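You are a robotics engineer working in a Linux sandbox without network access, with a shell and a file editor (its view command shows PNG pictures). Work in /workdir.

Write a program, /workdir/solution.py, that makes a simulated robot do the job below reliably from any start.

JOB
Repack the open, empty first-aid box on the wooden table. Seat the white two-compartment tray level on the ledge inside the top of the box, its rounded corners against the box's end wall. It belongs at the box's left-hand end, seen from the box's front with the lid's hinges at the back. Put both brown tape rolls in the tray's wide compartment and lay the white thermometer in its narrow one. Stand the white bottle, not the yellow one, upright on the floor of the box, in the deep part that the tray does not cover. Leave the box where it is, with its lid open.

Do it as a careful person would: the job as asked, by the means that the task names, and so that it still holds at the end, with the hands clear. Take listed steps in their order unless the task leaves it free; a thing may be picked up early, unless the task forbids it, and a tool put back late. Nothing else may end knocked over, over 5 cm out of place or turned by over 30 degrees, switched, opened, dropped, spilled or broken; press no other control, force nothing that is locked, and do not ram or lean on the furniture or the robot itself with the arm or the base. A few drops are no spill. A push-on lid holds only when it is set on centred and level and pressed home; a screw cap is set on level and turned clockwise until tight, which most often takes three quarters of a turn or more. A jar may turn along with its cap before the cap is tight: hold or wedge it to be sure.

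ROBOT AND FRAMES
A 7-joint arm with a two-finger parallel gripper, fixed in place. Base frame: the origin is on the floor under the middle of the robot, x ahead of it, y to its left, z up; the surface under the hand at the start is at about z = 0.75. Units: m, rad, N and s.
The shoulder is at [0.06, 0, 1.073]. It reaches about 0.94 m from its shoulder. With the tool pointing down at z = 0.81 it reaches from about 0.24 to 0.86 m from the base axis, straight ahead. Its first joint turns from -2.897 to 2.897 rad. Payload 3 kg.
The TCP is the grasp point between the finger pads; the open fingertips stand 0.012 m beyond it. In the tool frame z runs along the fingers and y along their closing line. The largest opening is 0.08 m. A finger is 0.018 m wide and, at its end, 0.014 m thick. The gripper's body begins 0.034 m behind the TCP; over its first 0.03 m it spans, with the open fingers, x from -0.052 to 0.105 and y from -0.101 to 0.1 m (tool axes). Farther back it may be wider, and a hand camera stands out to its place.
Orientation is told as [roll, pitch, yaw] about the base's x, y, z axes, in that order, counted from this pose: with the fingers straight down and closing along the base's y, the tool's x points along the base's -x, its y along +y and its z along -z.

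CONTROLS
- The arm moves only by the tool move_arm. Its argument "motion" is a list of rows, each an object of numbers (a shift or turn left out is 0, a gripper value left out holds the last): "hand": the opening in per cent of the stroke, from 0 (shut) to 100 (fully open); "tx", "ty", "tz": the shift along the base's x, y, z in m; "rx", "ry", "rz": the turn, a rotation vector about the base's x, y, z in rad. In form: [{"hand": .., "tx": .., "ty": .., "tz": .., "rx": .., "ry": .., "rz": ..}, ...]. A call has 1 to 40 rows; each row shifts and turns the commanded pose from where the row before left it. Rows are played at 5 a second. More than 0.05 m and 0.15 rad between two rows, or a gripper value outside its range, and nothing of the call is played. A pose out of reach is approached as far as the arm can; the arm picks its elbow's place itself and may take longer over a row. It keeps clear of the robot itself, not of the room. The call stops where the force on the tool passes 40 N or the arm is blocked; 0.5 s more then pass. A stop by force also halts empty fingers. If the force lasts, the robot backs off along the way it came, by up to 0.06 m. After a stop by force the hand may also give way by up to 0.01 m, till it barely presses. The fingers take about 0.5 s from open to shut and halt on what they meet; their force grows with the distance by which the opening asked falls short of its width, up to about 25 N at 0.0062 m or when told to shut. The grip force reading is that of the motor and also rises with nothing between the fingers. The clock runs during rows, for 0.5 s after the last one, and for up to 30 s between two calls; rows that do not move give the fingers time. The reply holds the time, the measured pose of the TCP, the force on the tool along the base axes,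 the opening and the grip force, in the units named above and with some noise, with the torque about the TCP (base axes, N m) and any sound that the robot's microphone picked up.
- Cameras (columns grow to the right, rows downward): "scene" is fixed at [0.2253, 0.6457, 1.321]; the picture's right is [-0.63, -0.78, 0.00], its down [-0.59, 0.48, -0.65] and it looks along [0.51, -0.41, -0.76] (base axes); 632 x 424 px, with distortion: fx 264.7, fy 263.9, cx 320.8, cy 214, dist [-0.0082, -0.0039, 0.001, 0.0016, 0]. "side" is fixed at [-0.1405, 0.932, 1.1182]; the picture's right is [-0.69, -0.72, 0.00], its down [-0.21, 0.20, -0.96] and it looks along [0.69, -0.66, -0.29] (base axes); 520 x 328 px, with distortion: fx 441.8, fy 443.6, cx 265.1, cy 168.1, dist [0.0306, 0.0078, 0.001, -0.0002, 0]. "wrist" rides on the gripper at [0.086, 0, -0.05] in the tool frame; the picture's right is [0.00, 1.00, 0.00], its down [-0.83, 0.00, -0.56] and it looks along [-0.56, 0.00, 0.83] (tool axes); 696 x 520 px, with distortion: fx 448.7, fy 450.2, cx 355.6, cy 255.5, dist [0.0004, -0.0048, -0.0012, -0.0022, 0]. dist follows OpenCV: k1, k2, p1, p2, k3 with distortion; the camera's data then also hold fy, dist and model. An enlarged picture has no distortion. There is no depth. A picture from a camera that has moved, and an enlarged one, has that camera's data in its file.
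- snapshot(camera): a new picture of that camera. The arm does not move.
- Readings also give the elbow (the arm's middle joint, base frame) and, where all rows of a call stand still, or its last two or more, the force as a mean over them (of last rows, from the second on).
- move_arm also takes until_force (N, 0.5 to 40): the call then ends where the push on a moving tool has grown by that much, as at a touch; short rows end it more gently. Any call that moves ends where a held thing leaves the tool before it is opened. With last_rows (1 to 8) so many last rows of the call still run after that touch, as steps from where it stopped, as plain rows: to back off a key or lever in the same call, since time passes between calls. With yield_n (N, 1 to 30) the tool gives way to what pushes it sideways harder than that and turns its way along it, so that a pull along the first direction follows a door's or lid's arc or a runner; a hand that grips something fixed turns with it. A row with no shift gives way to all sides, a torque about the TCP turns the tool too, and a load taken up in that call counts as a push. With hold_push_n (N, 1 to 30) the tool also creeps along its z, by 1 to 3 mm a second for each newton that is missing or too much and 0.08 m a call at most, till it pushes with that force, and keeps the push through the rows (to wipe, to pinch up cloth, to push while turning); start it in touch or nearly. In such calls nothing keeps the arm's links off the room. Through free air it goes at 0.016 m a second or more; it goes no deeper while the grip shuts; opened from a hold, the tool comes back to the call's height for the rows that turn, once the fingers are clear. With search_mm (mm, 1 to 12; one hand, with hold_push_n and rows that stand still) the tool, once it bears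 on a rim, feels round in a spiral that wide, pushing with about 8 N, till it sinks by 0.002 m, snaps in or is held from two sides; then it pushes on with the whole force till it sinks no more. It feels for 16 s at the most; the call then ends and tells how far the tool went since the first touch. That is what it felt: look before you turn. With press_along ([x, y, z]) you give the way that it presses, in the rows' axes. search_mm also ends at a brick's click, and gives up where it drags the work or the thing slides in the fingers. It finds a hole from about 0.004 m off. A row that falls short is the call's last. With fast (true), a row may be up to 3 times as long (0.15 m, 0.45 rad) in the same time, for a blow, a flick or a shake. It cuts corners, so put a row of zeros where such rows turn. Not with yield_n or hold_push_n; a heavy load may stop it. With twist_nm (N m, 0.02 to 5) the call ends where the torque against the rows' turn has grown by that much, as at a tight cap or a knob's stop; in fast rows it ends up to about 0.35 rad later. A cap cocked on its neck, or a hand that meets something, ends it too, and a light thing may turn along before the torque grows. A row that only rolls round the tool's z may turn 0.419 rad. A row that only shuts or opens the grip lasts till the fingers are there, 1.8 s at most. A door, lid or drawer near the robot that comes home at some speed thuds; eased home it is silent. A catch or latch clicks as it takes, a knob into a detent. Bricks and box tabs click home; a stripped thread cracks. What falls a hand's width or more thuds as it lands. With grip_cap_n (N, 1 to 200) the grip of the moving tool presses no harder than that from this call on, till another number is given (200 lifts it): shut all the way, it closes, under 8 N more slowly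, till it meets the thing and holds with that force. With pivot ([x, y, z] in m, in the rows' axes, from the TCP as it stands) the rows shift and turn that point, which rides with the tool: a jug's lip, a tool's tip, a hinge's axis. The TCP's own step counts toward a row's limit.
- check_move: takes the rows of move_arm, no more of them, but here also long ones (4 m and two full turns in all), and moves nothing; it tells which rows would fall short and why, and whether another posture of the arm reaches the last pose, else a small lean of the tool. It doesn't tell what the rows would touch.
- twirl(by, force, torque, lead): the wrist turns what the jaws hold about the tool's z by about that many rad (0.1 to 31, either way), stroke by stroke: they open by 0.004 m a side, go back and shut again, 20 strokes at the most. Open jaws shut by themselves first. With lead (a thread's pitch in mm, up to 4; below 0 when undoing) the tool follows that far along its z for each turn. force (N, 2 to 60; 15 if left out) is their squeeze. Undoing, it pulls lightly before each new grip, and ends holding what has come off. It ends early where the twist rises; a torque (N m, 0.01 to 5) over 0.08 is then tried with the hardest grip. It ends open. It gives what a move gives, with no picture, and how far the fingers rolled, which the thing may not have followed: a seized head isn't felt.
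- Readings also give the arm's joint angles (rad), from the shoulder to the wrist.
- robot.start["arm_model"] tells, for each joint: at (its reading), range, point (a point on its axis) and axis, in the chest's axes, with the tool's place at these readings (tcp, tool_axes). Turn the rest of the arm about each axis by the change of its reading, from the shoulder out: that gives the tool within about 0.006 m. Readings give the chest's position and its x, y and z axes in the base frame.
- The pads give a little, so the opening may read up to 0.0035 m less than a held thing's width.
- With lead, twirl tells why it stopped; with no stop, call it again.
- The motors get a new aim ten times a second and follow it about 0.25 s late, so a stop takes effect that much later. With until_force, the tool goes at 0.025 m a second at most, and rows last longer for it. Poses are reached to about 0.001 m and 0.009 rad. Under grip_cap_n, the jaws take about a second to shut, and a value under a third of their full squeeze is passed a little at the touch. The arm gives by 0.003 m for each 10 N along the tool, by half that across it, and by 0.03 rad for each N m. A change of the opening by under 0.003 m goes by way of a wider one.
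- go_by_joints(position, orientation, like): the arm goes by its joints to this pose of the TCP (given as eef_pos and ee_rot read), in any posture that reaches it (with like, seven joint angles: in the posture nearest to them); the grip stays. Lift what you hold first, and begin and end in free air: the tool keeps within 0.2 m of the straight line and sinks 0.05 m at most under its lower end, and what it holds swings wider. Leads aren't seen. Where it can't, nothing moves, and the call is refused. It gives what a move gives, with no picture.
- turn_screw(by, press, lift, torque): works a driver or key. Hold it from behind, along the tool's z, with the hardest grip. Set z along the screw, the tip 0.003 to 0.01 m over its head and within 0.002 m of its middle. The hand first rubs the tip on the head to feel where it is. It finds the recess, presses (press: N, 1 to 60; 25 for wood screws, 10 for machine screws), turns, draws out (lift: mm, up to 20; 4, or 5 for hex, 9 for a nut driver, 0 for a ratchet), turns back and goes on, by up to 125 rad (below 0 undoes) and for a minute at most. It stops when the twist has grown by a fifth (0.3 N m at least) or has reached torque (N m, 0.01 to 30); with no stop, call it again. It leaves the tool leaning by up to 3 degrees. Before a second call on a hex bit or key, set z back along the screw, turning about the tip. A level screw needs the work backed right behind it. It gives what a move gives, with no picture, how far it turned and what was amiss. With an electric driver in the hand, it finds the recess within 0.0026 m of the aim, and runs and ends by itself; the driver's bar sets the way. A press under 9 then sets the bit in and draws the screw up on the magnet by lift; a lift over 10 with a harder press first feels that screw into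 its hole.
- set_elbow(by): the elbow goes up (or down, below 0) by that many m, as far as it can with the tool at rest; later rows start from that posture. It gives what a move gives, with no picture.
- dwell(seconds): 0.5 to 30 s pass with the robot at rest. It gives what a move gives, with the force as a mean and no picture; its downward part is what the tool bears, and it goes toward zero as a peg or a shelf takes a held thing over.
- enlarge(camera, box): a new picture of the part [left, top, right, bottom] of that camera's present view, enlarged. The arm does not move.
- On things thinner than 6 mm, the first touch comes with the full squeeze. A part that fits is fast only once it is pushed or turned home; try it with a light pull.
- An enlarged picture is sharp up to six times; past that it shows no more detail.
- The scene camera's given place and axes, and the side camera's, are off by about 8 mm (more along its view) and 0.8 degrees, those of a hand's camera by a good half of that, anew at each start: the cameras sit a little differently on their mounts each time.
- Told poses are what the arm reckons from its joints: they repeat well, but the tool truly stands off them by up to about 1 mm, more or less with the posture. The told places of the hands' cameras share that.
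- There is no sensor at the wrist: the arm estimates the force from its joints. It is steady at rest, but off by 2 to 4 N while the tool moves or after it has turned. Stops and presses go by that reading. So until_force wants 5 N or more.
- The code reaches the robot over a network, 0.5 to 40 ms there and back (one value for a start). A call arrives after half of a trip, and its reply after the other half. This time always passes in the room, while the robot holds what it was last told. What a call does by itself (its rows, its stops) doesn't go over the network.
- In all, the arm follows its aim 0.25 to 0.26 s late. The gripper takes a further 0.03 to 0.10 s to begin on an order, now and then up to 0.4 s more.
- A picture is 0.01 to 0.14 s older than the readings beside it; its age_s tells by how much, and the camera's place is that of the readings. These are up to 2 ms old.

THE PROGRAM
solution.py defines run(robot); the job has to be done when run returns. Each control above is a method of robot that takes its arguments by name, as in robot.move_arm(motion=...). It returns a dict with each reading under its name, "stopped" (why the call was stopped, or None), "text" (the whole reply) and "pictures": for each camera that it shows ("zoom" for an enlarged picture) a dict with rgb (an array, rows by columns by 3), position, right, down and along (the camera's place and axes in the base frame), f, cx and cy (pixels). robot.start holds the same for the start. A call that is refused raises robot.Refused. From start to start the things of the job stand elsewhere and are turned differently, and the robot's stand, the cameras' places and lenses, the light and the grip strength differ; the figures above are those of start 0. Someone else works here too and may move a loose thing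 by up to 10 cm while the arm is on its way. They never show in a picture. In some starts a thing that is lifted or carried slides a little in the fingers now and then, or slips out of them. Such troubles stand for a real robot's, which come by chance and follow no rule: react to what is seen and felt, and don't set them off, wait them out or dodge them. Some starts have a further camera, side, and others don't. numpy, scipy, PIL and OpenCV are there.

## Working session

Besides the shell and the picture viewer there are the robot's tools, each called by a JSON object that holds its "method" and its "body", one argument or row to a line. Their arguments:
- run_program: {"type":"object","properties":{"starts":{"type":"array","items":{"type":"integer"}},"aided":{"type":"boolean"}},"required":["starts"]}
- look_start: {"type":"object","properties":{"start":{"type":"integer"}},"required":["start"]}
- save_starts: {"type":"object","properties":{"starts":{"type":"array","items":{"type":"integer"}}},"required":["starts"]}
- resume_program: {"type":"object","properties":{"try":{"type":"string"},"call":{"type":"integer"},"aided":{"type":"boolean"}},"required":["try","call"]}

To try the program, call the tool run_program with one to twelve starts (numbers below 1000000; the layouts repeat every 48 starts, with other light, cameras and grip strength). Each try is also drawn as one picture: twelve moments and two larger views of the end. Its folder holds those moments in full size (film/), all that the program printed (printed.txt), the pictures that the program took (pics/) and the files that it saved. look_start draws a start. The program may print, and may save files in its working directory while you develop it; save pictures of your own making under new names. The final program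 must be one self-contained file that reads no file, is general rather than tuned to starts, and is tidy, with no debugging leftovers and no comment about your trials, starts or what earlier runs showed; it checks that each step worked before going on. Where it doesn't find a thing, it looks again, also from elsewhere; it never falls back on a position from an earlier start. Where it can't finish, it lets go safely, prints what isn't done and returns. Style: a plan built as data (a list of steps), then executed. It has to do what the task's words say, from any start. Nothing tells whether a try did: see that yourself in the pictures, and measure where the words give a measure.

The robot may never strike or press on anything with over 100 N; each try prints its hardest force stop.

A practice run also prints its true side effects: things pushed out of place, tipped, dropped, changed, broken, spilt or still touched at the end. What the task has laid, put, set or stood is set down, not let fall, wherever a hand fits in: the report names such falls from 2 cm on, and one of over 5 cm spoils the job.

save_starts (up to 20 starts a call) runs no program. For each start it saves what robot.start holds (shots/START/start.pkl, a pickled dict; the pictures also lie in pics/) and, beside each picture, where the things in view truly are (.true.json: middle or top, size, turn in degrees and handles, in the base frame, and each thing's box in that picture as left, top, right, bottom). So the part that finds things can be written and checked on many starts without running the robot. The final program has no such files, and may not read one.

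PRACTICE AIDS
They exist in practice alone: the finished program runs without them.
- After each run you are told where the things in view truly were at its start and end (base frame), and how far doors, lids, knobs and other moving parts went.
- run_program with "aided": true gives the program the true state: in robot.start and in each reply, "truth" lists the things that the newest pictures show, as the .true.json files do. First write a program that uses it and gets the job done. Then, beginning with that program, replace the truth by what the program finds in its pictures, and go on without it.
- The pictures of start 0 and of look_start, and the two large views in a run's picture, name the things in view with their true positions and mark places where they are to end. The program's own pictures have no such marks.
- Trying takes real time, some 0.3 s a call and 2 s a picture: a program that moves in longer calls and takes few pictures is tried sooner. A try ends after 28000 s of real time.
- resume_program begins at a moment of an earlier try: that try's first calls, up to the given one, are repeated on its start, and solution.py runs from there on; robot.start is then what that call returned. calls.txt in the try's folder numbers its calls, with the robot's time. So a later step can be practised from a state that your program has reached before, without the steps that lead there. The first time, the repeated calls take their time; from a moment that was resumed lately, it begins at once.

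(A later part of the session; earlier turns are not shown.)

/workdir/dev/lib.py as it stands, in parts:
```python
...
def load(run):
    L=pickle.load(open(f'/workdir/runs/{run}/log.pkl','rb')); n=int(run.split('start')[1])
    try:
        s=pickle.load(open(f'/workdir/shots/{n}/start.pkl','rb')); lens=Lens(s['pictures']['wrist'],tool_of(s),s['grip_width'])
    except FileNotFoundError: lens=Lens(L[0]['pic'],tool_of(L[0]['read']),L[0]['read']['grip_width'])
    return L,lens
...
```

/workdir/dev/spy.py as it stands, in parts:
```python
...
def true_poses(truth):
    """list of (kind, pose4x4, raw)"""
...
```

```bash
cd /workdir; cat dev/spy.py; for s in 66 78 65; do echo == $s; grep -n -E "seat off|set_down|feel_down|let_go|sight box|way_out|best_move" runs/029_start$s/notes.txt | cut -c1-170 | head -60; done
```

```text
import pickle, time
import numpy as np
from scipy.spatial.transform import Rotation as Rot

KIND = {'lift-out tray': ('tray', .0165), 'plaster tape roll': ('roll', .0125), 'digital thermometer': ('thermometer', .0055),
        'alcohol bottle': ('bottle', .0565)}


def true_poses(truth):
    """list of (kind, pose4x4, raw)"""
    if isinstance(truth, dict):
        truth = truth['things']
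    out = []
    for t in truth or []:
        T = np.eye(4)
        if t['name'] in KIND:
            k, h = KIND[t['name']]
            T[:3, :3] = Rot.from_euler('z', t.get('yaw', 0), degrees=True).as_matrix()
            T[:3, 3] = np.array(t['centre']) - [0, 0, h]
            out.append((k, T, t))
        elif t['name'] == 'first-aid box ledge':
            T[:3, :3] = Rot.from_euler('z', t['yaw'], degrees=True).as_matrix()
            T[:3, 3] = np.array(t['top']) + T[:3, 0] * .055 - [0, 0, .064]
            out.append(('box', T, t))
    return out


class Spy:
    """logs calls, pictures and truth"""

    def __init__(s, robot):
        s.r = robot; s.start = robot.start; s.Refused = robot.Refused
        s.log = []; s.tag = ''; s.read = robot.start; s.truth = robot.start.get('truth'); s.calls = 0
        s.moves = []

    def __getattr__(s, name):
        f = getattr(s.r, name)

        def call(**k):
            r = f(**k); s.calls += 1
            if r.get('truth'): s.truth = r['truth']
            if 'eef_pos' in r:
                s.read = r
                s.moves.append(dict(call=s.calls, tag=s.tag, name=name, read={a: b for a, b in r.items() if a not in ('pictures',)}))
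                if r.get('stopped') or 'sound' in r['text'].lower() or 'out of reach' in r['text']:
                    print(f'   [call {s.calls} t={r["t"]:.1f}] stopped={r.get("stopped")} force={r["contact_force"]}',
                          [l for l in r['text'].split('\n') if 'sound' in l.lower() or 'reach' in l or 'heard' in l])
            for cam, p in (r.get('pictures') or {}).items():
                s.log.append(dict(tag=s.tag, call=s.calls, cam=cam, pic=p, truth=r.get('truth'),
                                  read={a: b for a, b in s.read.items() if a not in ('pictures', 'truth', 'text')}))
            return r
        return call

    def save(s):
        pickle.dump(s.log, open('log.pkl', 'wb'))
        pickle.dump(s.moves, open('moves.pkl', 'wb'))
== 66
10:  24    41s p7   sight box box: True match 0.76 n 2 err [1.6 1.4 0. ] yaw -0.5 tilt 0/None
24:  40    88s p12  sight box box: True match 0.78 n 3 err [2.3 1.2 0. ] yaw -0.3 tilt 0/None
25:  40    88s p12 best_move tray: grip [19.  0. 24.] z [ 0.   0.1 -1. ] goal [82.9 24.  81.4]
27:  40    88s p12  best_move tray: grip [19.  0. 24.] z [ 0.   0.1 -1. ] goal [82.9 24.  81.4]
29:  43    91s p13  best_move tray: grip [19.  0. 24.] z [ 0.   0.1 -1. ] goal [82.9 24.  81.4]
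32:  50    99s p14  feel_down : left 0.0 w 22.3
34:  53   101s p15  way_out : [0. 0. 0.]
35:  54   103s p15 set_down tray
36:  57   108s p15  feel_down : left 2.6 w 2.7
37:  59   110s p15  feel_down : left 2.6 w 2.7
38:  59   110s p15 let_go tray
40:  64   116s p16  sight box box: True match 0.79 n 4 err [2.2 1.2 0. ] yaw -0.3 tilt 0/None
42:  64   116s p16   seat off [-0.4  0.6  0. ] yaw 0.0
43:  64   116s p16 best_move roll: grip [ 0.  0. 23.] z [ 0.3  0.  -1. ] goal [84.1 26.2 81.7]
45:  64   116s p16  best_move roll: grip [ 0.  0. 23.] z [ 0.3  0.  -1. ] goal [84.1 26.2 81.7]
47:  67   124s p17  best_move roll: grip [ 0.  0. 23.] z [ 0.3  0.  -1. ] goal [84.1 26.2 81.7]
50:  75   132s p18  feel_down : left 0.4 w 54.0
52:  78   135s p19  way_out : [0. 0. 0.]
53:  79   136s p19 set_down roll
54:  83   147s p19  feel_down : left 2.8 w 34.9
55:  83   147s p19 let_go roll
57:  88   155s p20  sight box box: True match 0.78 n 5 err [2.2 1.2 0. ] yaw -0.3 tilt 0/None
60:  88   155s p20   seat off [1.1 1.1 0. ] yaw -0.1
61:  88   155s p20 best_move roll: grip [ 0.  0. 23.] z [ 0.  0. -1.] goal [79.3 26.  81.7]
63:  88   155s p20  best_move roll: grip [ 0.  0. 23.] z [ 0.  0. -1.] goal [79.3 26.  81.7]
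65:  91   162s p21  best_move roll: grip [ 0.  0. 23.] z [ 0.  0. -1.] goal [79.3 26.  81.7]
68:  99   170s p22  feel_down : left 0.9 w 53.9
70: 102   172s p23  way_out : [0. 0. 0.]
71: 103   174s p23 set_down roll
73: 108   186s p23  feel_down : left 3.3 w 34.9
74: 108   186s p23 let_go roll
76: 113   193s p24  sight box box: True match 0.79 n 6 err [2.2 1.2 0. ] yaw -0.3 tilt 0/None
80: 113   193s p24   seat off [1.1 1.3 0. ] yaw -0.1
81: 113   193s p24 best_move thermometer: grip [-40.    0.   13.2] z [ 0.  0. -1.] goal [82.5 19.9 83.9]
83: 113   193s p24  best_move thermometer: grip [-40.    0.   13.2] z [ 0.  0. -1.] goal [82.5 19.9 83.9]
85: 116   200s p25  best_move thermometer: grip [-40.    0.   13.2] z [ 0.  0. -1.] goal [82.5 19.9 83.9]
88: 124   208s p26  feel_down : left 0.1 w 36.5
90: 127   210s p27  way_out : [0. 0. 0.]
91: 128   211s p27 set_down thermometer
92: 136   226s p28  feel_down : left 0.5 w 18.9
93: 136   226s p28 let_go thermometer
95: 141   238s p29  sight box box: True match 0.79 n 6 err [2.1 1.2 0. ] yaw -0.3 tilt 0/None
100: 141   238s p29   seat off [1.1 1.2 0. ] yaw -0.1
101: 141   238s p29 best_move bottle: grip [  0.    0.  105.9] z [-0.1  0.  -1. ] goal [83.  12.9 75.3]
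103: 141   238s p29  best_move bottle: grip [  0.    0.  105.9] z [-0.1  0.  -1. ] goal [83.  12.9 75.3]
105: 144   246s p30  best_move bottle: grip [  0.    0.  105.9] z [-0.1  0.  -1. ] goal [83.  12.9 75.3]
108: 150   253s p31  feel_down : left -0.6 w 50.0
110: 153   255s p32  way_out : [0. 0. 0.]
111: 154   257s p32 set_down bottle
113: 159   268s p32  feel_down : left 2.5 w 24.8
114: 159   268s p32 let_go bottle
116: 164   279s p33  sight box box: True match 0.75 n 6 err [1.9 1.3 0. ] yaw -0.3 tilt 0/None
122: 164   279s p33   seat off [1.4 1.3 0. ] yaw -0.1
== 78
11:  28    50s p8   sight box box: True match 0.82 n 2 err [0.3 0.6 0. ] yaw -0.1 tilt 0/None
23:  40    90s p12  sight box box: True match 0.82 n 3 err [0.4 0.5 0. ] yaw -0.1 tilt 0/None
24:  40    90s p12 best_move tray: grip [62.  0. 24.] z [ 0.   0.2 -1. ] goal [77.8 29.2 81.4]
26:  40    90s p12  best_move tray: grip [62.  0. 24.] z [ 0.   0.2 -1. ] goal [77.8 29.2 81.4]
28:  43    96s p13  best_move tray: grip [62.  0. 24.] z [ 0.   0.2 -1. ] goal [77.8 29.2 81.4]
31:  49   103s p14  feel_down : left -0.8 w 22.3
33:  52   105s p15  way_out : [0. 0. 0.]
34:  53   107s p15 set_down tray
36:  56   115s p15  feel_down : left 2.2 w 2.4
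37:  58   117s p15  feel_down : left 2.0 w 2.4
38:  58   117s p15 let_go tray
40:  63   129s p16  sight box box: True match 0.82 n 1 err [-0.2  0.6  0. ] yaw 0.1 tilt 0/None
42:  63   129s p16   seat off [ 4.6  0.4 -0. ] yaw 1.1
43:  63   129s p16 best_move tray: grip [19.  0. 24.] z [ 0.  0. -1.] goal [77.7 29.8 81.4]
45:  63   129s p16  best_move tray: grip [19.  0. 24.] z [ 0.  0. -1.] goal [77.7 29.8 81.4]
47:  66   131s p17  best_move tray: grip [19.  0. 24.] z [ 0.  0. -1.] goal [77.7 29.8 81.4]
50:  73   139s p18  feel_down : left -0.3 w 22.3
52:  76   142s p19  way_out : [0. 0. 0.]
53:  77   144s p19 set_down tray
55:  83   151s p19  feel_down : left 1.7 w 2.4
56:  85   152s p19  feel_down : left 1.6 w 2.4
57:  85   152s p19 let_go tray
59:  90   157s p20  sight box box: True match 0.82 n 2 err [0.7 0.6 0. ] yaw 0.1 tilt 0/None
61:  90   157s p20   seat off [-1.  -0.1  0. ] yaw 0.2
62:  90   157s p20 best_move roll: grip [ 0.  0. 23.] z [ 0.1  0.  -1. ] goal [79.4 32.  81.7]
64:  90   157s p20  best_move roll: grip [ 0.  0. 23.] z [ 0.1  0.  -1. ] goal [79.4 32.  81.7]
66:  93   166s p21  best_move roll: grip [ 0.  0. 23.] z [ 0.1  0.  -1. ] goal [79.4 32.  81.7]
69: 100   174s p22  feel_down : left -0.4 w 54.0
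71: 103   176s p23  way_out : [0. 0. 0.]
72: 104   177s p23 set_down roll
74: 110   190s p23  feel_down : left 2.2 w 34.3
75: 110   190s p23 let_go roll
77: 115   195s p24  sight box box: True match 0.82 n 3 err [0.6 0.4 0. ] yaw 0.1 tilt 0/None
80: 115   195s p24   seat off [0.6 0.1 0. ] yaw 0.0
81: 115   195s p24 best_move roll: grip [ 0.  0. 23.] z [-0.1  0.  -1. ] goal [74.  31.9 81.7]
83: 115   195s p24  best_move roll: grip [ 0.  0. 23.] z [-0.1  0.  -1. ] goal [74.  31.9 81.7]
85: 118   200s p25  best_move roll: grip [ 0.  0. 23.] z [-0.1  0.  -1. ] goal [74.  31.9 81.7]
88: 126   208s p26  feel_down : left 0.3 w 54.0
90: 129   210s p27  way_out : [0. 0. 0.]
91: 130   212s p27 set_down roll
92: 136   221s p27  feel_down : left 2.8 w 34.3
93: 136   221s p27 let_go roll
95: 141   229s p28  sight box box: True match 0.82 n 4 err [0.6 0.3 0. ] yaw 0.0 tilt 0/None
99: 141   229s p28   seat off [0.6 0.2 0. ] yaw 0.0
100: 141   229s p28 best_move thermometer: grip [-40.    0.   13.2] z [ 0.  0. -1.] goal [77.2 25.7 83.9]
102: 141   229s p28  best_move thermometer: grip [-40.    0.   13.2] z [ 0.  0. -1.] goal [77.2 25.7 83.9]
104: 144   235s p29  best_move thermometer: grip [-40.    0.   13.2] z [ 0.  0. -1.] goal [77.2 25.7 83.9]
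107: 152   243s p30  feel_down : left -0.2 w 35.8
109: 155   245s p31  way_out : [0. 0. 0.]
110: 156   247s p31 set_down thermometer
111: 164   260s p32  feel_down : left 0.7 w 18.7
112: 164   260s p32 let_go thermometer
114: 169   272s p33  sight box box: True match 0.82 n 5 err [0.6 0.3 0. ] yaw 0.1 tilt 0/None
119: 169   272s p33   seat off [0.6 0.2 0. ] yaw 0.0
120: 169   272s p33 best_move bottle: grip [  0.    0.  105.9] z [-0.1  0.  -1. ] goal [77.6 18.6 75.3]
122: 169   272s p33  best_move bottle: grip [  0.    0.  105.9] z [-0.1  0.  -1. ] goal [77.6 18.6 75.3]
124: 172   280s p34  best_move bottle: grip [  0.    0.  105.9] z [-0.1  0.  -1. ] goal [77.6 18.6 75.3]
127: 180   288s p35  feel_down : left -0.4 w 49.9
129: 183   291s p36  way_out : [0. 0. 0.]
130: 184   292s p36 set_down bottle
== 65
11:  28    49s p8   sight box box: True match 0.76 n 2 err [-0.4  0.5  0. ] yaw -0.2 tilt 0/None
24:  41    88s p12  sight box box: True match 0.76 n 3 err [-0.2  0.3  0. ] yaw -0.1 tilt 0/None
25:  41    88s p12 best_move tray: grip [19.  0. 24.] z [ 0.   0.1 -1. ] goal [82.7 24.3 81.4]
27:  41    88s p12  best_move tray: grip [19.  0. 24.] z [ 0.   0.1 -1. ] goal [82.7 24.3 81.4]
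29:  44    91s p13  best_move tray: grip [19.  0. 24.] z [ 0.   0.1 -1. ] goal [82.7 24.3 81.4]
32:  50    98s p14  feel_down : left 0.0 w 22.0
34:  53   100s p15  way_out : [0. 0. 0.]
35:  54   102s p15 set_down tray
37:  60   111s p15  feel_down : left 2.7 w 2.4
38:  62   113s p15  feel_down : left 2.7 w 2.4
39:  62   113s p15 let_go tray
41:  67   118s p16  sight box box: True match 0.80 n 1 err [0.6 0.3 0. ] yaw -0.0 tilt 0/None
43:  67   118s p16   seat off [-0.4  0.6 -0. ] yaw 0.9
44:  67   118s p16 best_move roll: grip [ 0.  0. 23.] z [ 0.3  0.  -1. ] goal [84.  26.6 81.7]
46:  67   118s p16  best_move roll: grip [ 0.  0. 23.] z [ 0.3  0.  -1. ] goal [84.  26.6 81.7]
48:  70   128s p17  best_move roll: grip [ 0.  0. 23.] z [ 0.3  0.  -1. ] goal [84.  26.6 81.7]
51:  78   136s p18  feel_down : left -0.3 w 53.9
53:  81   139s p19  way_out : [0. 0. 0.]
54:  82   140s p19 set_down roll
55:  88   154s p19  feel_down : left 2.3 w 34.5
56:  88   154s p19 let_go roll
58:  93   162s p20  sight box box: True match 0.79 n 2 err [0.6 0.  0. ] yaw -0.0 tilt 0/None
61:  93   162s p20   seat off [-0.2  0.8  0. ] yaw 1.0
62:  93   162s p20 best_move roll: grip [ 0.  0. 23.] z [ 0.1  0.  -1. ] goal [79.1 26.5 81.7]
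64:  93   162s p20  best_move roll: grip [ 0.  0. 23.] z [ 0.1  0.  -1. ] goal [79.1 26.5 81.7]
66:  96   168s p21  best_move roll: grip [ 0.  0. 23.] z [ 0.1  0.  -1. ] goal [79.1 26.5 81.7]
69: 104   176s p22  feel_down : left 0.4 w 53.7
71: 107   179s p23  way_out : [0. 0. 0.]
72: 108   181s p23 set_down roll
73: 111   189s p23  feel_down : left 2.5 w 34.5
74: 111   189s p23 let_go roll
76: 116   197s p24  sight box box: True match 0.79 n 3 err [0.6 0.1 0. ] yaw -0.0 tilt 0/None
80: 116   197s p24   seat off [ 0.9  0.8 -0. ] yaw 0.7
81: 116   197s p24 best_move thermometer: grip [-40.    0.   13.2] z [ 0.  0. -1.] goal [82.3 20.2 83.9]
83: 116   197s p24  best_move thermometer: grip [-40.    0.   13.2] z [ 0.  0. -1.] goal [82.3 20.2 83.9]
85: 119   203s p25  best_move thermometer: grip [-40.    0.   13.2] z [ 0.  0. -1.] goal [82.3 20.2 83.9]
88: 126   211s p26  feel_down : left -0.6 w 35.9
90: 129   214s p27  way_out : [0. 0. 0.]
91: 130   215s p27 set_down thermometer
92: 135   226s p28  feel_down : left 0.1 w 18.7
93: 135   226s p28 let_go thermometer
95: 140   232s p29  sight box box: True match 0.79 n 4 err [0.7 0.1 0. ] yaw -0.0 tilt 0/None
100: 140   232s p29   seat off [0.9 0.8 0. ] yaw 0.7
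101: 140   232s p29 best_move bottle: grip [  0.    0.  107.2] z [-0.3  0.  -1. ] goal [82.7 13.2 75.3]
103: 140   232s p29  best_move bottle: grip [  0.    0.  107.2] z [-0.3  0.  -1. ] goal [82.7 13.2 75.3]
105: 143   238s p30  best_move bottle: grip [  0.    0.  107.2] z [-0.3  0.  -1. ] goal [82.7 13.2 75.3]
108: 151   248s p31  feel_down : left -0.5 w 49.9
110: 154   250s p32  way_out : [0. 0. 0.]
111: 155   251s p32 set_down bottle
113: 159   262s p32  feel_down : left 1.7 w 25.1
114: 159   262s p32 let_go bottle
116: 164   273s p33  sight box box: True match 0.80 n 5 err [0.7 0.  0. ] yaw -0.0 tilt 0/None
122: 164   273s p33   seat off [0.9 0.8 0. ] yaw 0.7
```

```bash
cd /workdir; sed -n 100,175p runs/029_start56/notes.txt | cut -c1-190
```

```text
 149   264s p30  sight second roll roll: True match 0.96 n 1 err [-0.6 -0.2 -0.5] tilt 0/0
 149   264s p30   seat off [-0.8  0.4  0. ] yaw 0.4
 149   264s p30 best_move thermometer: grip [-40.    0.   13.2] z [ 0.  0. -1.] goal [77.3 30.4 83.9]
 149   264s p30 approach thermometer
 149   264s p30  best_move thermometer: grip [-40.    0.   13.2] z [ 0.  0. -1.] goal [77.3 30.4 83.9]
 152   270s p31  sight thermometer thermometer: True match 0.86 n 2 err [-0.1  0.3  0.5] yaw -0.1 tilt 0/0
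 152   270s p31  best_move thermometer: grip [-40.    0.   13.2] z [ 0.  0. -1.] goal [77.3 30.4 83.9]
 152   270s p31 take thermometer
 158   274s p32    unmoved? match 0.01/0.51 shift 3.2 n 196 err [26.2 72.1  0.5] yaw 8.9 tilt 0/0
 158   274s p32 let_go thermometer
Setback: the thermometer has moved.
 160   277s p32 search thermometer
 163   280s p33  sight thermometer thermometer: True match 0.89 n 1 err [ 1.6 -0.1  0.5] yaw 0.5 tilt 0/0
 163   280s p33 look_into_box 
 166   285s p34  sight box box: True match 0.80 n 6 err [-0.5  0.6  0. ] yaw 0.5 tilt 0/None
 166   285s p34  sight tray tray: True match 0.86 n 4 err [ 0.3  0.4 -0.5] yaw 0.1 tilt 0/0
 166   285s p34  sight first roll roll: True match 0.97 n 3 err [-0.1  0.1 -0.5] tilt 0/0
 166   285s p34  sight second roll roll: True match 0.96 n 1 err [-0.6 -0.  -0.5] tilt 0/0
 166   285s p34   seat off [-0.7  0.3  0. ] yaw 0.5
 166   285s p34 best_move thermometer: grip [-40.    0.   13.2] z [ 0.  0. -1.] goal [77.3 30.4 83.9]
 166   285s p34 approach thermometer
 166   285s p34  best_move thermometer: grip [-40.    0.   13.2] z [ 0.  0. -1.] goal [77.3 30.4 83.9]
 169   292s p35  sight thermometer thermometer: True match 0.91 n 2 err [0.8 0.2 0.5] yaw 0.5 tilt 0/0
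 169   292s p35  best_move thermometer: grip [-40.    0.   13.2] z [ 0.  0. -1.] goal [77.3 30.4 83.9]
 169   292s p35 take thermometer
 173   295s p36    unmoved? match 0.85/0.55 shift 0.2 n 199 err [0.8 0.2 0.5] yaw 0.5 tilt 0/0
 175   298s p36  feel_down : left -1.3 w 36.0
 177   299s p37    unmoved? match 0.78/0.45 shift 0.7 n 277 err [0.8 0.2 0.5] yaw 0.5 tilt 0/0
 178   300s p37  way_out : [0. 0. 0.]
 179   302s p37 set_down thermometer
   [call 180 t=307.1] stopped=stopped in row 23: the held thing left the tool; the commanded pose is now the measured one force=[-2.0, -4.2, -4.2] ['heard: thud']
 180   307s p37 put_back thermometer
 180   307s p37 let_go thermometer
Setback: the arm was held up (stopped in row 23: the held thing left the tool; the commanded pose is now the measured one).
 182   310s p37 search thermometer
 185   312s p38  sight thermometer thermometer: False 
 188   319s p39  sight thermometer thermometer: True match 0.75 n 1 err [ 0.2  0.4 -0.5] yaw 0.0 tilt 0/178
 188   319s p39 look_into_box 
 191   328s p40  sight box box: True match 0.79 n 6 err [-0.6  0.6  0. ] yaw 0.5 tilt 0/None
 191   328s p40  sight tray tray: True match 0.82 n 5 err [ 0.3  0.4 -0.5] yaw 0.0 tilt 0/0
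 191   328s p40  sight first roll roll: True match 0.97 n 4 err [-0.1  0.1 -0.5] tilt 0/0
 191   328s p40  sight second roll roll: True match 0.96 n 1 err [-0.7 -0.1 -0.5] tilt 0/0
 191   328s p40   seat off [-0.6  0.3  0. ] yaw 0.6
 191   328s p40 best_move thermometer: None
 191   328s p40 best_move thermometer: None
 191   328s p40 make_room thermometer
 191   328s p40  best_move thermometer: grip [-10.    0.   13.2] z [ 0.  0. -1.] goal [46.8 34.  75. ]
 191   328s p40  approach thermometer
 191   328s p40   best_move thermometer: grip [-10.    0.   13.2] z [ 0.  0. -1.] goal [46.8 34.  75. ]
 194   332s p41   sight thermometer thermometer: True match 0.94 n 2 err [-0.3  0.  -0.5] yaw 0.6 tilt 0/178
 194   332s p41   best_move thermometer: grip [-10.    0.   13.2] z [ 0.  0. -1.] goal [46.8 34.  75. ]
 194   332s p41  take thermometer
 197   335s p42     unmoved? match 0.75/0.57 shift 0.4 n 224 err [-0.3  0.  -0.5] yaw 0.6 tilt 0/178
 199   338s p42   feel_down : left 0.6 w 36.3
 201   339s p43     unmoved? match 0.69/0.47 shift 0.7 n 247 err [-0.3  0.  -0.5] yaw 0.6 tilt 0/178
 202   340s p43   way_out : [0. 0. 0.]
 203   342s p43  set_down thermometer
   [call 210 t=351.5] stopped=stopped in row 10: the force on the tool changed by as much as was asked; the commanded pose now lies on the row's line, as far along as the tool got force=[0.0
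 210   352s p44   feel_down : left 2.6 w 18.3
 210   352s p44  let_go thermometer
 212   354s p44  search thermometer
 215   357s p45   sight thermometer thermometer: True match 0.93 n 1 err [-0.9  0.1 -0.5] yaw 0.3 tilt 0/178
 215   357s p45 look_into_box 
 218   361s p46  sight box box: True match 0.79 n 6 err [-0.5  0.6  0. ] yaw 0.4 tilt 0/None
 218   361s p46  sight tray tray: True match 0.85 n 6 err [ 0.3  0.4 -0.5] yaw 0.0 tilt 0/0
 218   361s p46  sight first roll roll: True match 0.97 n 1 err [-0.   0.2 -0.5] tilt 0/0
 218   361s p46  sight second roll roll: True match 0.95 n 1 err [-0.6  0.  -0.5] tilt 0/0
 218   361s p46   seat off [-0.6  0.2  0. ] yaw 0.6
 218   361s p46 best_move thermometer: grip [-40.    0.   14.3] z [ 0.1 -0.  -1. ] goal [77.3 30.4 83.9]
 218   361s p46 approach thermometer
 218   361s p46  best_move thermometer: grip [-40.    0.   14.3] z [ 0.1 -0.  -1. ] goal [77.3 30.4 83.9]
 221   366s p47  sight thermometer thermometer: True match 0.94 n 2 err [ 0.1 -0.4 -0.5] yaw 0.4 tilt 0/178
 221   366s p47  best_move thermometer: grip [-40.    0.   14.3] z [ 0.1 -0.  -1. ] goal [77.3 30.4 83.9]
 221   366s p47 take thermometer
 226   370s p48    unmoved? match 0.91/0.57 shift 0.6 n 203 err [ 0.1 -0.4 -0.5] yaw 0.4 tilt 0/178
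 228   374s p48  feel_down : left -0.1 w 36.0
```

```bash
cd /workdir; cat > dev/t33.py <<'PYEOF'
import sys,glob,pickle,numpy as np
sys.path.append('/workdir/dev')
from spy import true_poses
np.set_printoptions(suppress=True,precision=1,linewidth=200)
for f in sorted(glob.glob('/workdir/runs/02[3-9]_start*/log.pkl')):
    log=pickle.load(open(f,'rb')); row=[]; b0=None
    for e in log:
        if not e['truth']: continue
        tp={k:T for k,T,r in true_poses(e['truth'])}
        if 'box' in tp and b0 is None: b0=tp['box']
        if 'look_into_box' in e['tag'] and 'box' in tp and 'tray' in tp:
            d=np.linalg.inv(tp['box'])@tp['tray']
            if abs(d[2,3]-.064)<.004: row.append((d[0,3]+.055)*1000); last=(d[1,3]*1000,np.degrees(np.arctan2(d[1,0],d[0,0])),((np.linalg.inv(b0)@tp['box'])[:2,3]*1000))
    if row: print(f.split('/')[-2],np.array(row),'y %.1f yaw %.1f box'%last[:2],last[2])
PYEOF
python3 dev/t33.py
```

```text
023_start22 [1. 1. 1. 1. 1.] y 0.0 yaw 1.0 box [-2.2 -9.9]
023_start26 [2.1 1.4 1.4 1.4 1.4] y 0.0 yaw 1.0 box [-1.4  0.5]
023_start27 [1. 2. 2. 3. 3.] y 0.0 yaw 1.0 box [-1.  -0.9]
023_start28 [1. 1. 1. 1. 1.] y 0.0 yaw 1.0 box [-1.  -1.9]
023_start29 [1. 1. 1. 2. 2.] y 1.0 yaw -0.0 box [-1.  0.]
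023_start31 [1. 1. 1. 1. 1.] y 1.0 yaw 1.0 box [-2.  -0.9]
023_start32 [1. 1. 1. 3. 3.] y -1.0 yaw 0.0 box [-2.   0.1]
023_start33 [2. 4. 4. 4. 4.] y 0.9 yaw -0.0 box [-1.  0.]
023_start34 [1. 1. 1. 1. 1.] y -1.0 yaw 0.0 box [-1.  -0.9]
023_start35 [1. 1. 1. 1. 1.] y 0.0 yaw 1.0 box [-1.  -1.9]
023_start51 [1. 2. 2. 2. 2.] y 0.0 yaw 1.0 box [-2.   0.1]
023_start8 [1. 2. 2. 2. 2.] y -1.0 yaw -1.0 box [-0. -3.]
024_start48 [1. 1.] y -0.0 yaw -0.0 box [0. 0.]
024_start49 [1. 1.] y 0.0 yaw 0.0 box [-1.  -2.9]
024_start50 [2. 2.] y 0.0 yaw 1.0 box [-2.  -0.9]
024_start52 [1. 1.] y 0.0 yaw 0.0 box [-1.  -1.9]
024_start53 [1.] y 0.0 yaw 1.0 box [-1.  -0.9]
024_start54 [1. 1.] y -0.0 yaw -0.0 box [-1. -1.]
024_start55 [1. 2.] y 0.0 yaw 0.0 box [-1.1 -5.9]
024_start57 [1. 1.] y 0.0 yaw 1.0 box [-1.  -1.9]
025_start1 [2. 4.] y -1.0 yaw -1.0 box [-2.  -0.9]
025_start13 [1.4 1.4] y 0.0 yaw 1.0 box [-2.1 -0.2]
025_start15 [2. 2.] y -0.0 yaw -0.0 box [-1. -1.]
025_start2 [3.] y 1.0 yaw 1.0 box [-2.   0.1]
025_start22 [2. 2.] y 0.0 yaw 1.0 box [-2.  -0.9]
025_start5 [1. 5.] y -0.3 yaw -0.0 box [-143.1  -72.1]
026_start0 [1. 1. 2.] y 0.0 yaw 0.0 box [-1.  -1.9]
026_start2 [1. 1. 1. 1.] y 0.0 yaw 1.0 box [-1.   0.1]
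026_start20 [2.1 2.1 2.8] y -0.0 yaw 1.0 box [-1.4 -0.9]
026_start25 [1.4 1.4 1.4] y -0.0 yaw 0.0 box [-0.7  0.7]
026_start35 [1. 1. 1.] y 0.0 yaw 1.0 box [-1.  -1.9]
026_start5 [1. 1. 1.] y 0.0 yaw 1.0 box [-1.  -0.9]
027_start48 [1. 1. 1. 1. 2. 2.] y 0.0 yaw 0.0 box [-1.  -1.9]
027_start49 [1. 3. 3. 3. 3.] y 1.0 yaw 0.0 box [-1.  -0.9]
027_start50 [1. 1. 1. 1. 1. 1. 1. 1.] y 0.0 yaw 1.0 box [-2.   0.1]
027_start52 [1. 1. 1. 2. 2.] y 0.0 yaw 0.0 box [-1.  -0.9]
027_start53 [1. 1. 1. 1. 1. 1.] y 0.0 yaw 1.0 box [-1.  -0.9]
027_start54 [2. 3. 2. 2. 2.] y 1.0 yaw -1.0 box [-1.  0.]
027_start55 [1. 2. 2. 2. 2.] y 1.0 yaw 1.0 box [-1.  -0.9]
027_start57 [1. 1. 1. 1. 1.] y 0.0 yaw 1.0 box [-1.  -1.9]
027_start59 [1. 1. 1. 1. 1.] y 1.0 yaw 1.0 box [-1.  -1.9]
027_start60 [2. 3. 3. 3. 3.] y 0.9 yaw -0.0 box [-1.  0.]
027_start61 [2.1 2.1 2.8 2.8 2.8 3.5 3.5 3.5] y -0.7 yaw 1.0 box [-1.4 -2.3]
027_start63 [2. 2. 2. 2. 2.] y 1.0 yaw 1.0 box [-2.  -0.9]
028_start1 [3. 3. 3. 3.] y 0.0 yaw 1.0 box [-2.   0.1]
028_start12 [1. 1. 1. 1.] y 0.0 yaw 1.0 box [-2.   0.1]
028_start15 [1. 1. 1. 1.] y -0.0 yaw -0.0 box [0. 0.]
028_start22 [1. 1. 1. 1. 1.] y 0.0 yaw 1.0 box [-2.  -1.9]
028_start35 [1. 1. 1. 1.] y 1.0 yaw -0.0 box [-1. -1.]
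028_start5 [1. 1. 1. 1.] y 0.0 yaw 1.0 box [-1.  -0.9]
029_start56 [1. 0. 0. 0. 0. 0. 0. 0.] y 0.0 yaw 1.0 box [-1.  -0.9]
029_start58 [1. 1. 1. 1. 2. 2.] y 1.0 yaw 1.0 box [-2.  -0.9]
029_start64 [2.1 2.1 0.7 0.7 0.7 0.7 0.7 0.7 0.7] y 0.7 yaw 1.0 box [-1.4 -0.9]
029_start65 [2. 3. 3. 3. 3.] y 0.0 yaw 1.0 box [-2.  -0.9]
029_start66 [1. 3. 3. 3. 3.] y 0.9 yaw -0.0 box [0. 0.]
029_start67 [1. 1. 1. 1. 1. 1.] y 0.0 yaw 1.0 box [-2.   0.1]
029_start68 [1.4 0.7 0.7 1.4 1.4] y -0.0 yaw 1.0 box [-0.7 -1.7]
029_start69 [1. 1. 1. 1. 1.] y 0.0 yaw 1.0 box [-2.  -0.9]
029_start71 [1. 1. 1. 1. 1.] y 1.0 yaw 1.0 box [-3.  -0.9]
029_start72 [1. 1. 1. 1. 1. 1.] y 0.0 yaw 0.0 box [-2.  -1.9]
029_start73 [1.4 1.4 0.7 0.7 0.7] y 0.7 yaw 1.0 box [-0.7 -1.7]
029_start78 [6. 1. 3. 3. 3. 3.] y 0.0 yaw 0.0 box [-6.  -1.9]
```

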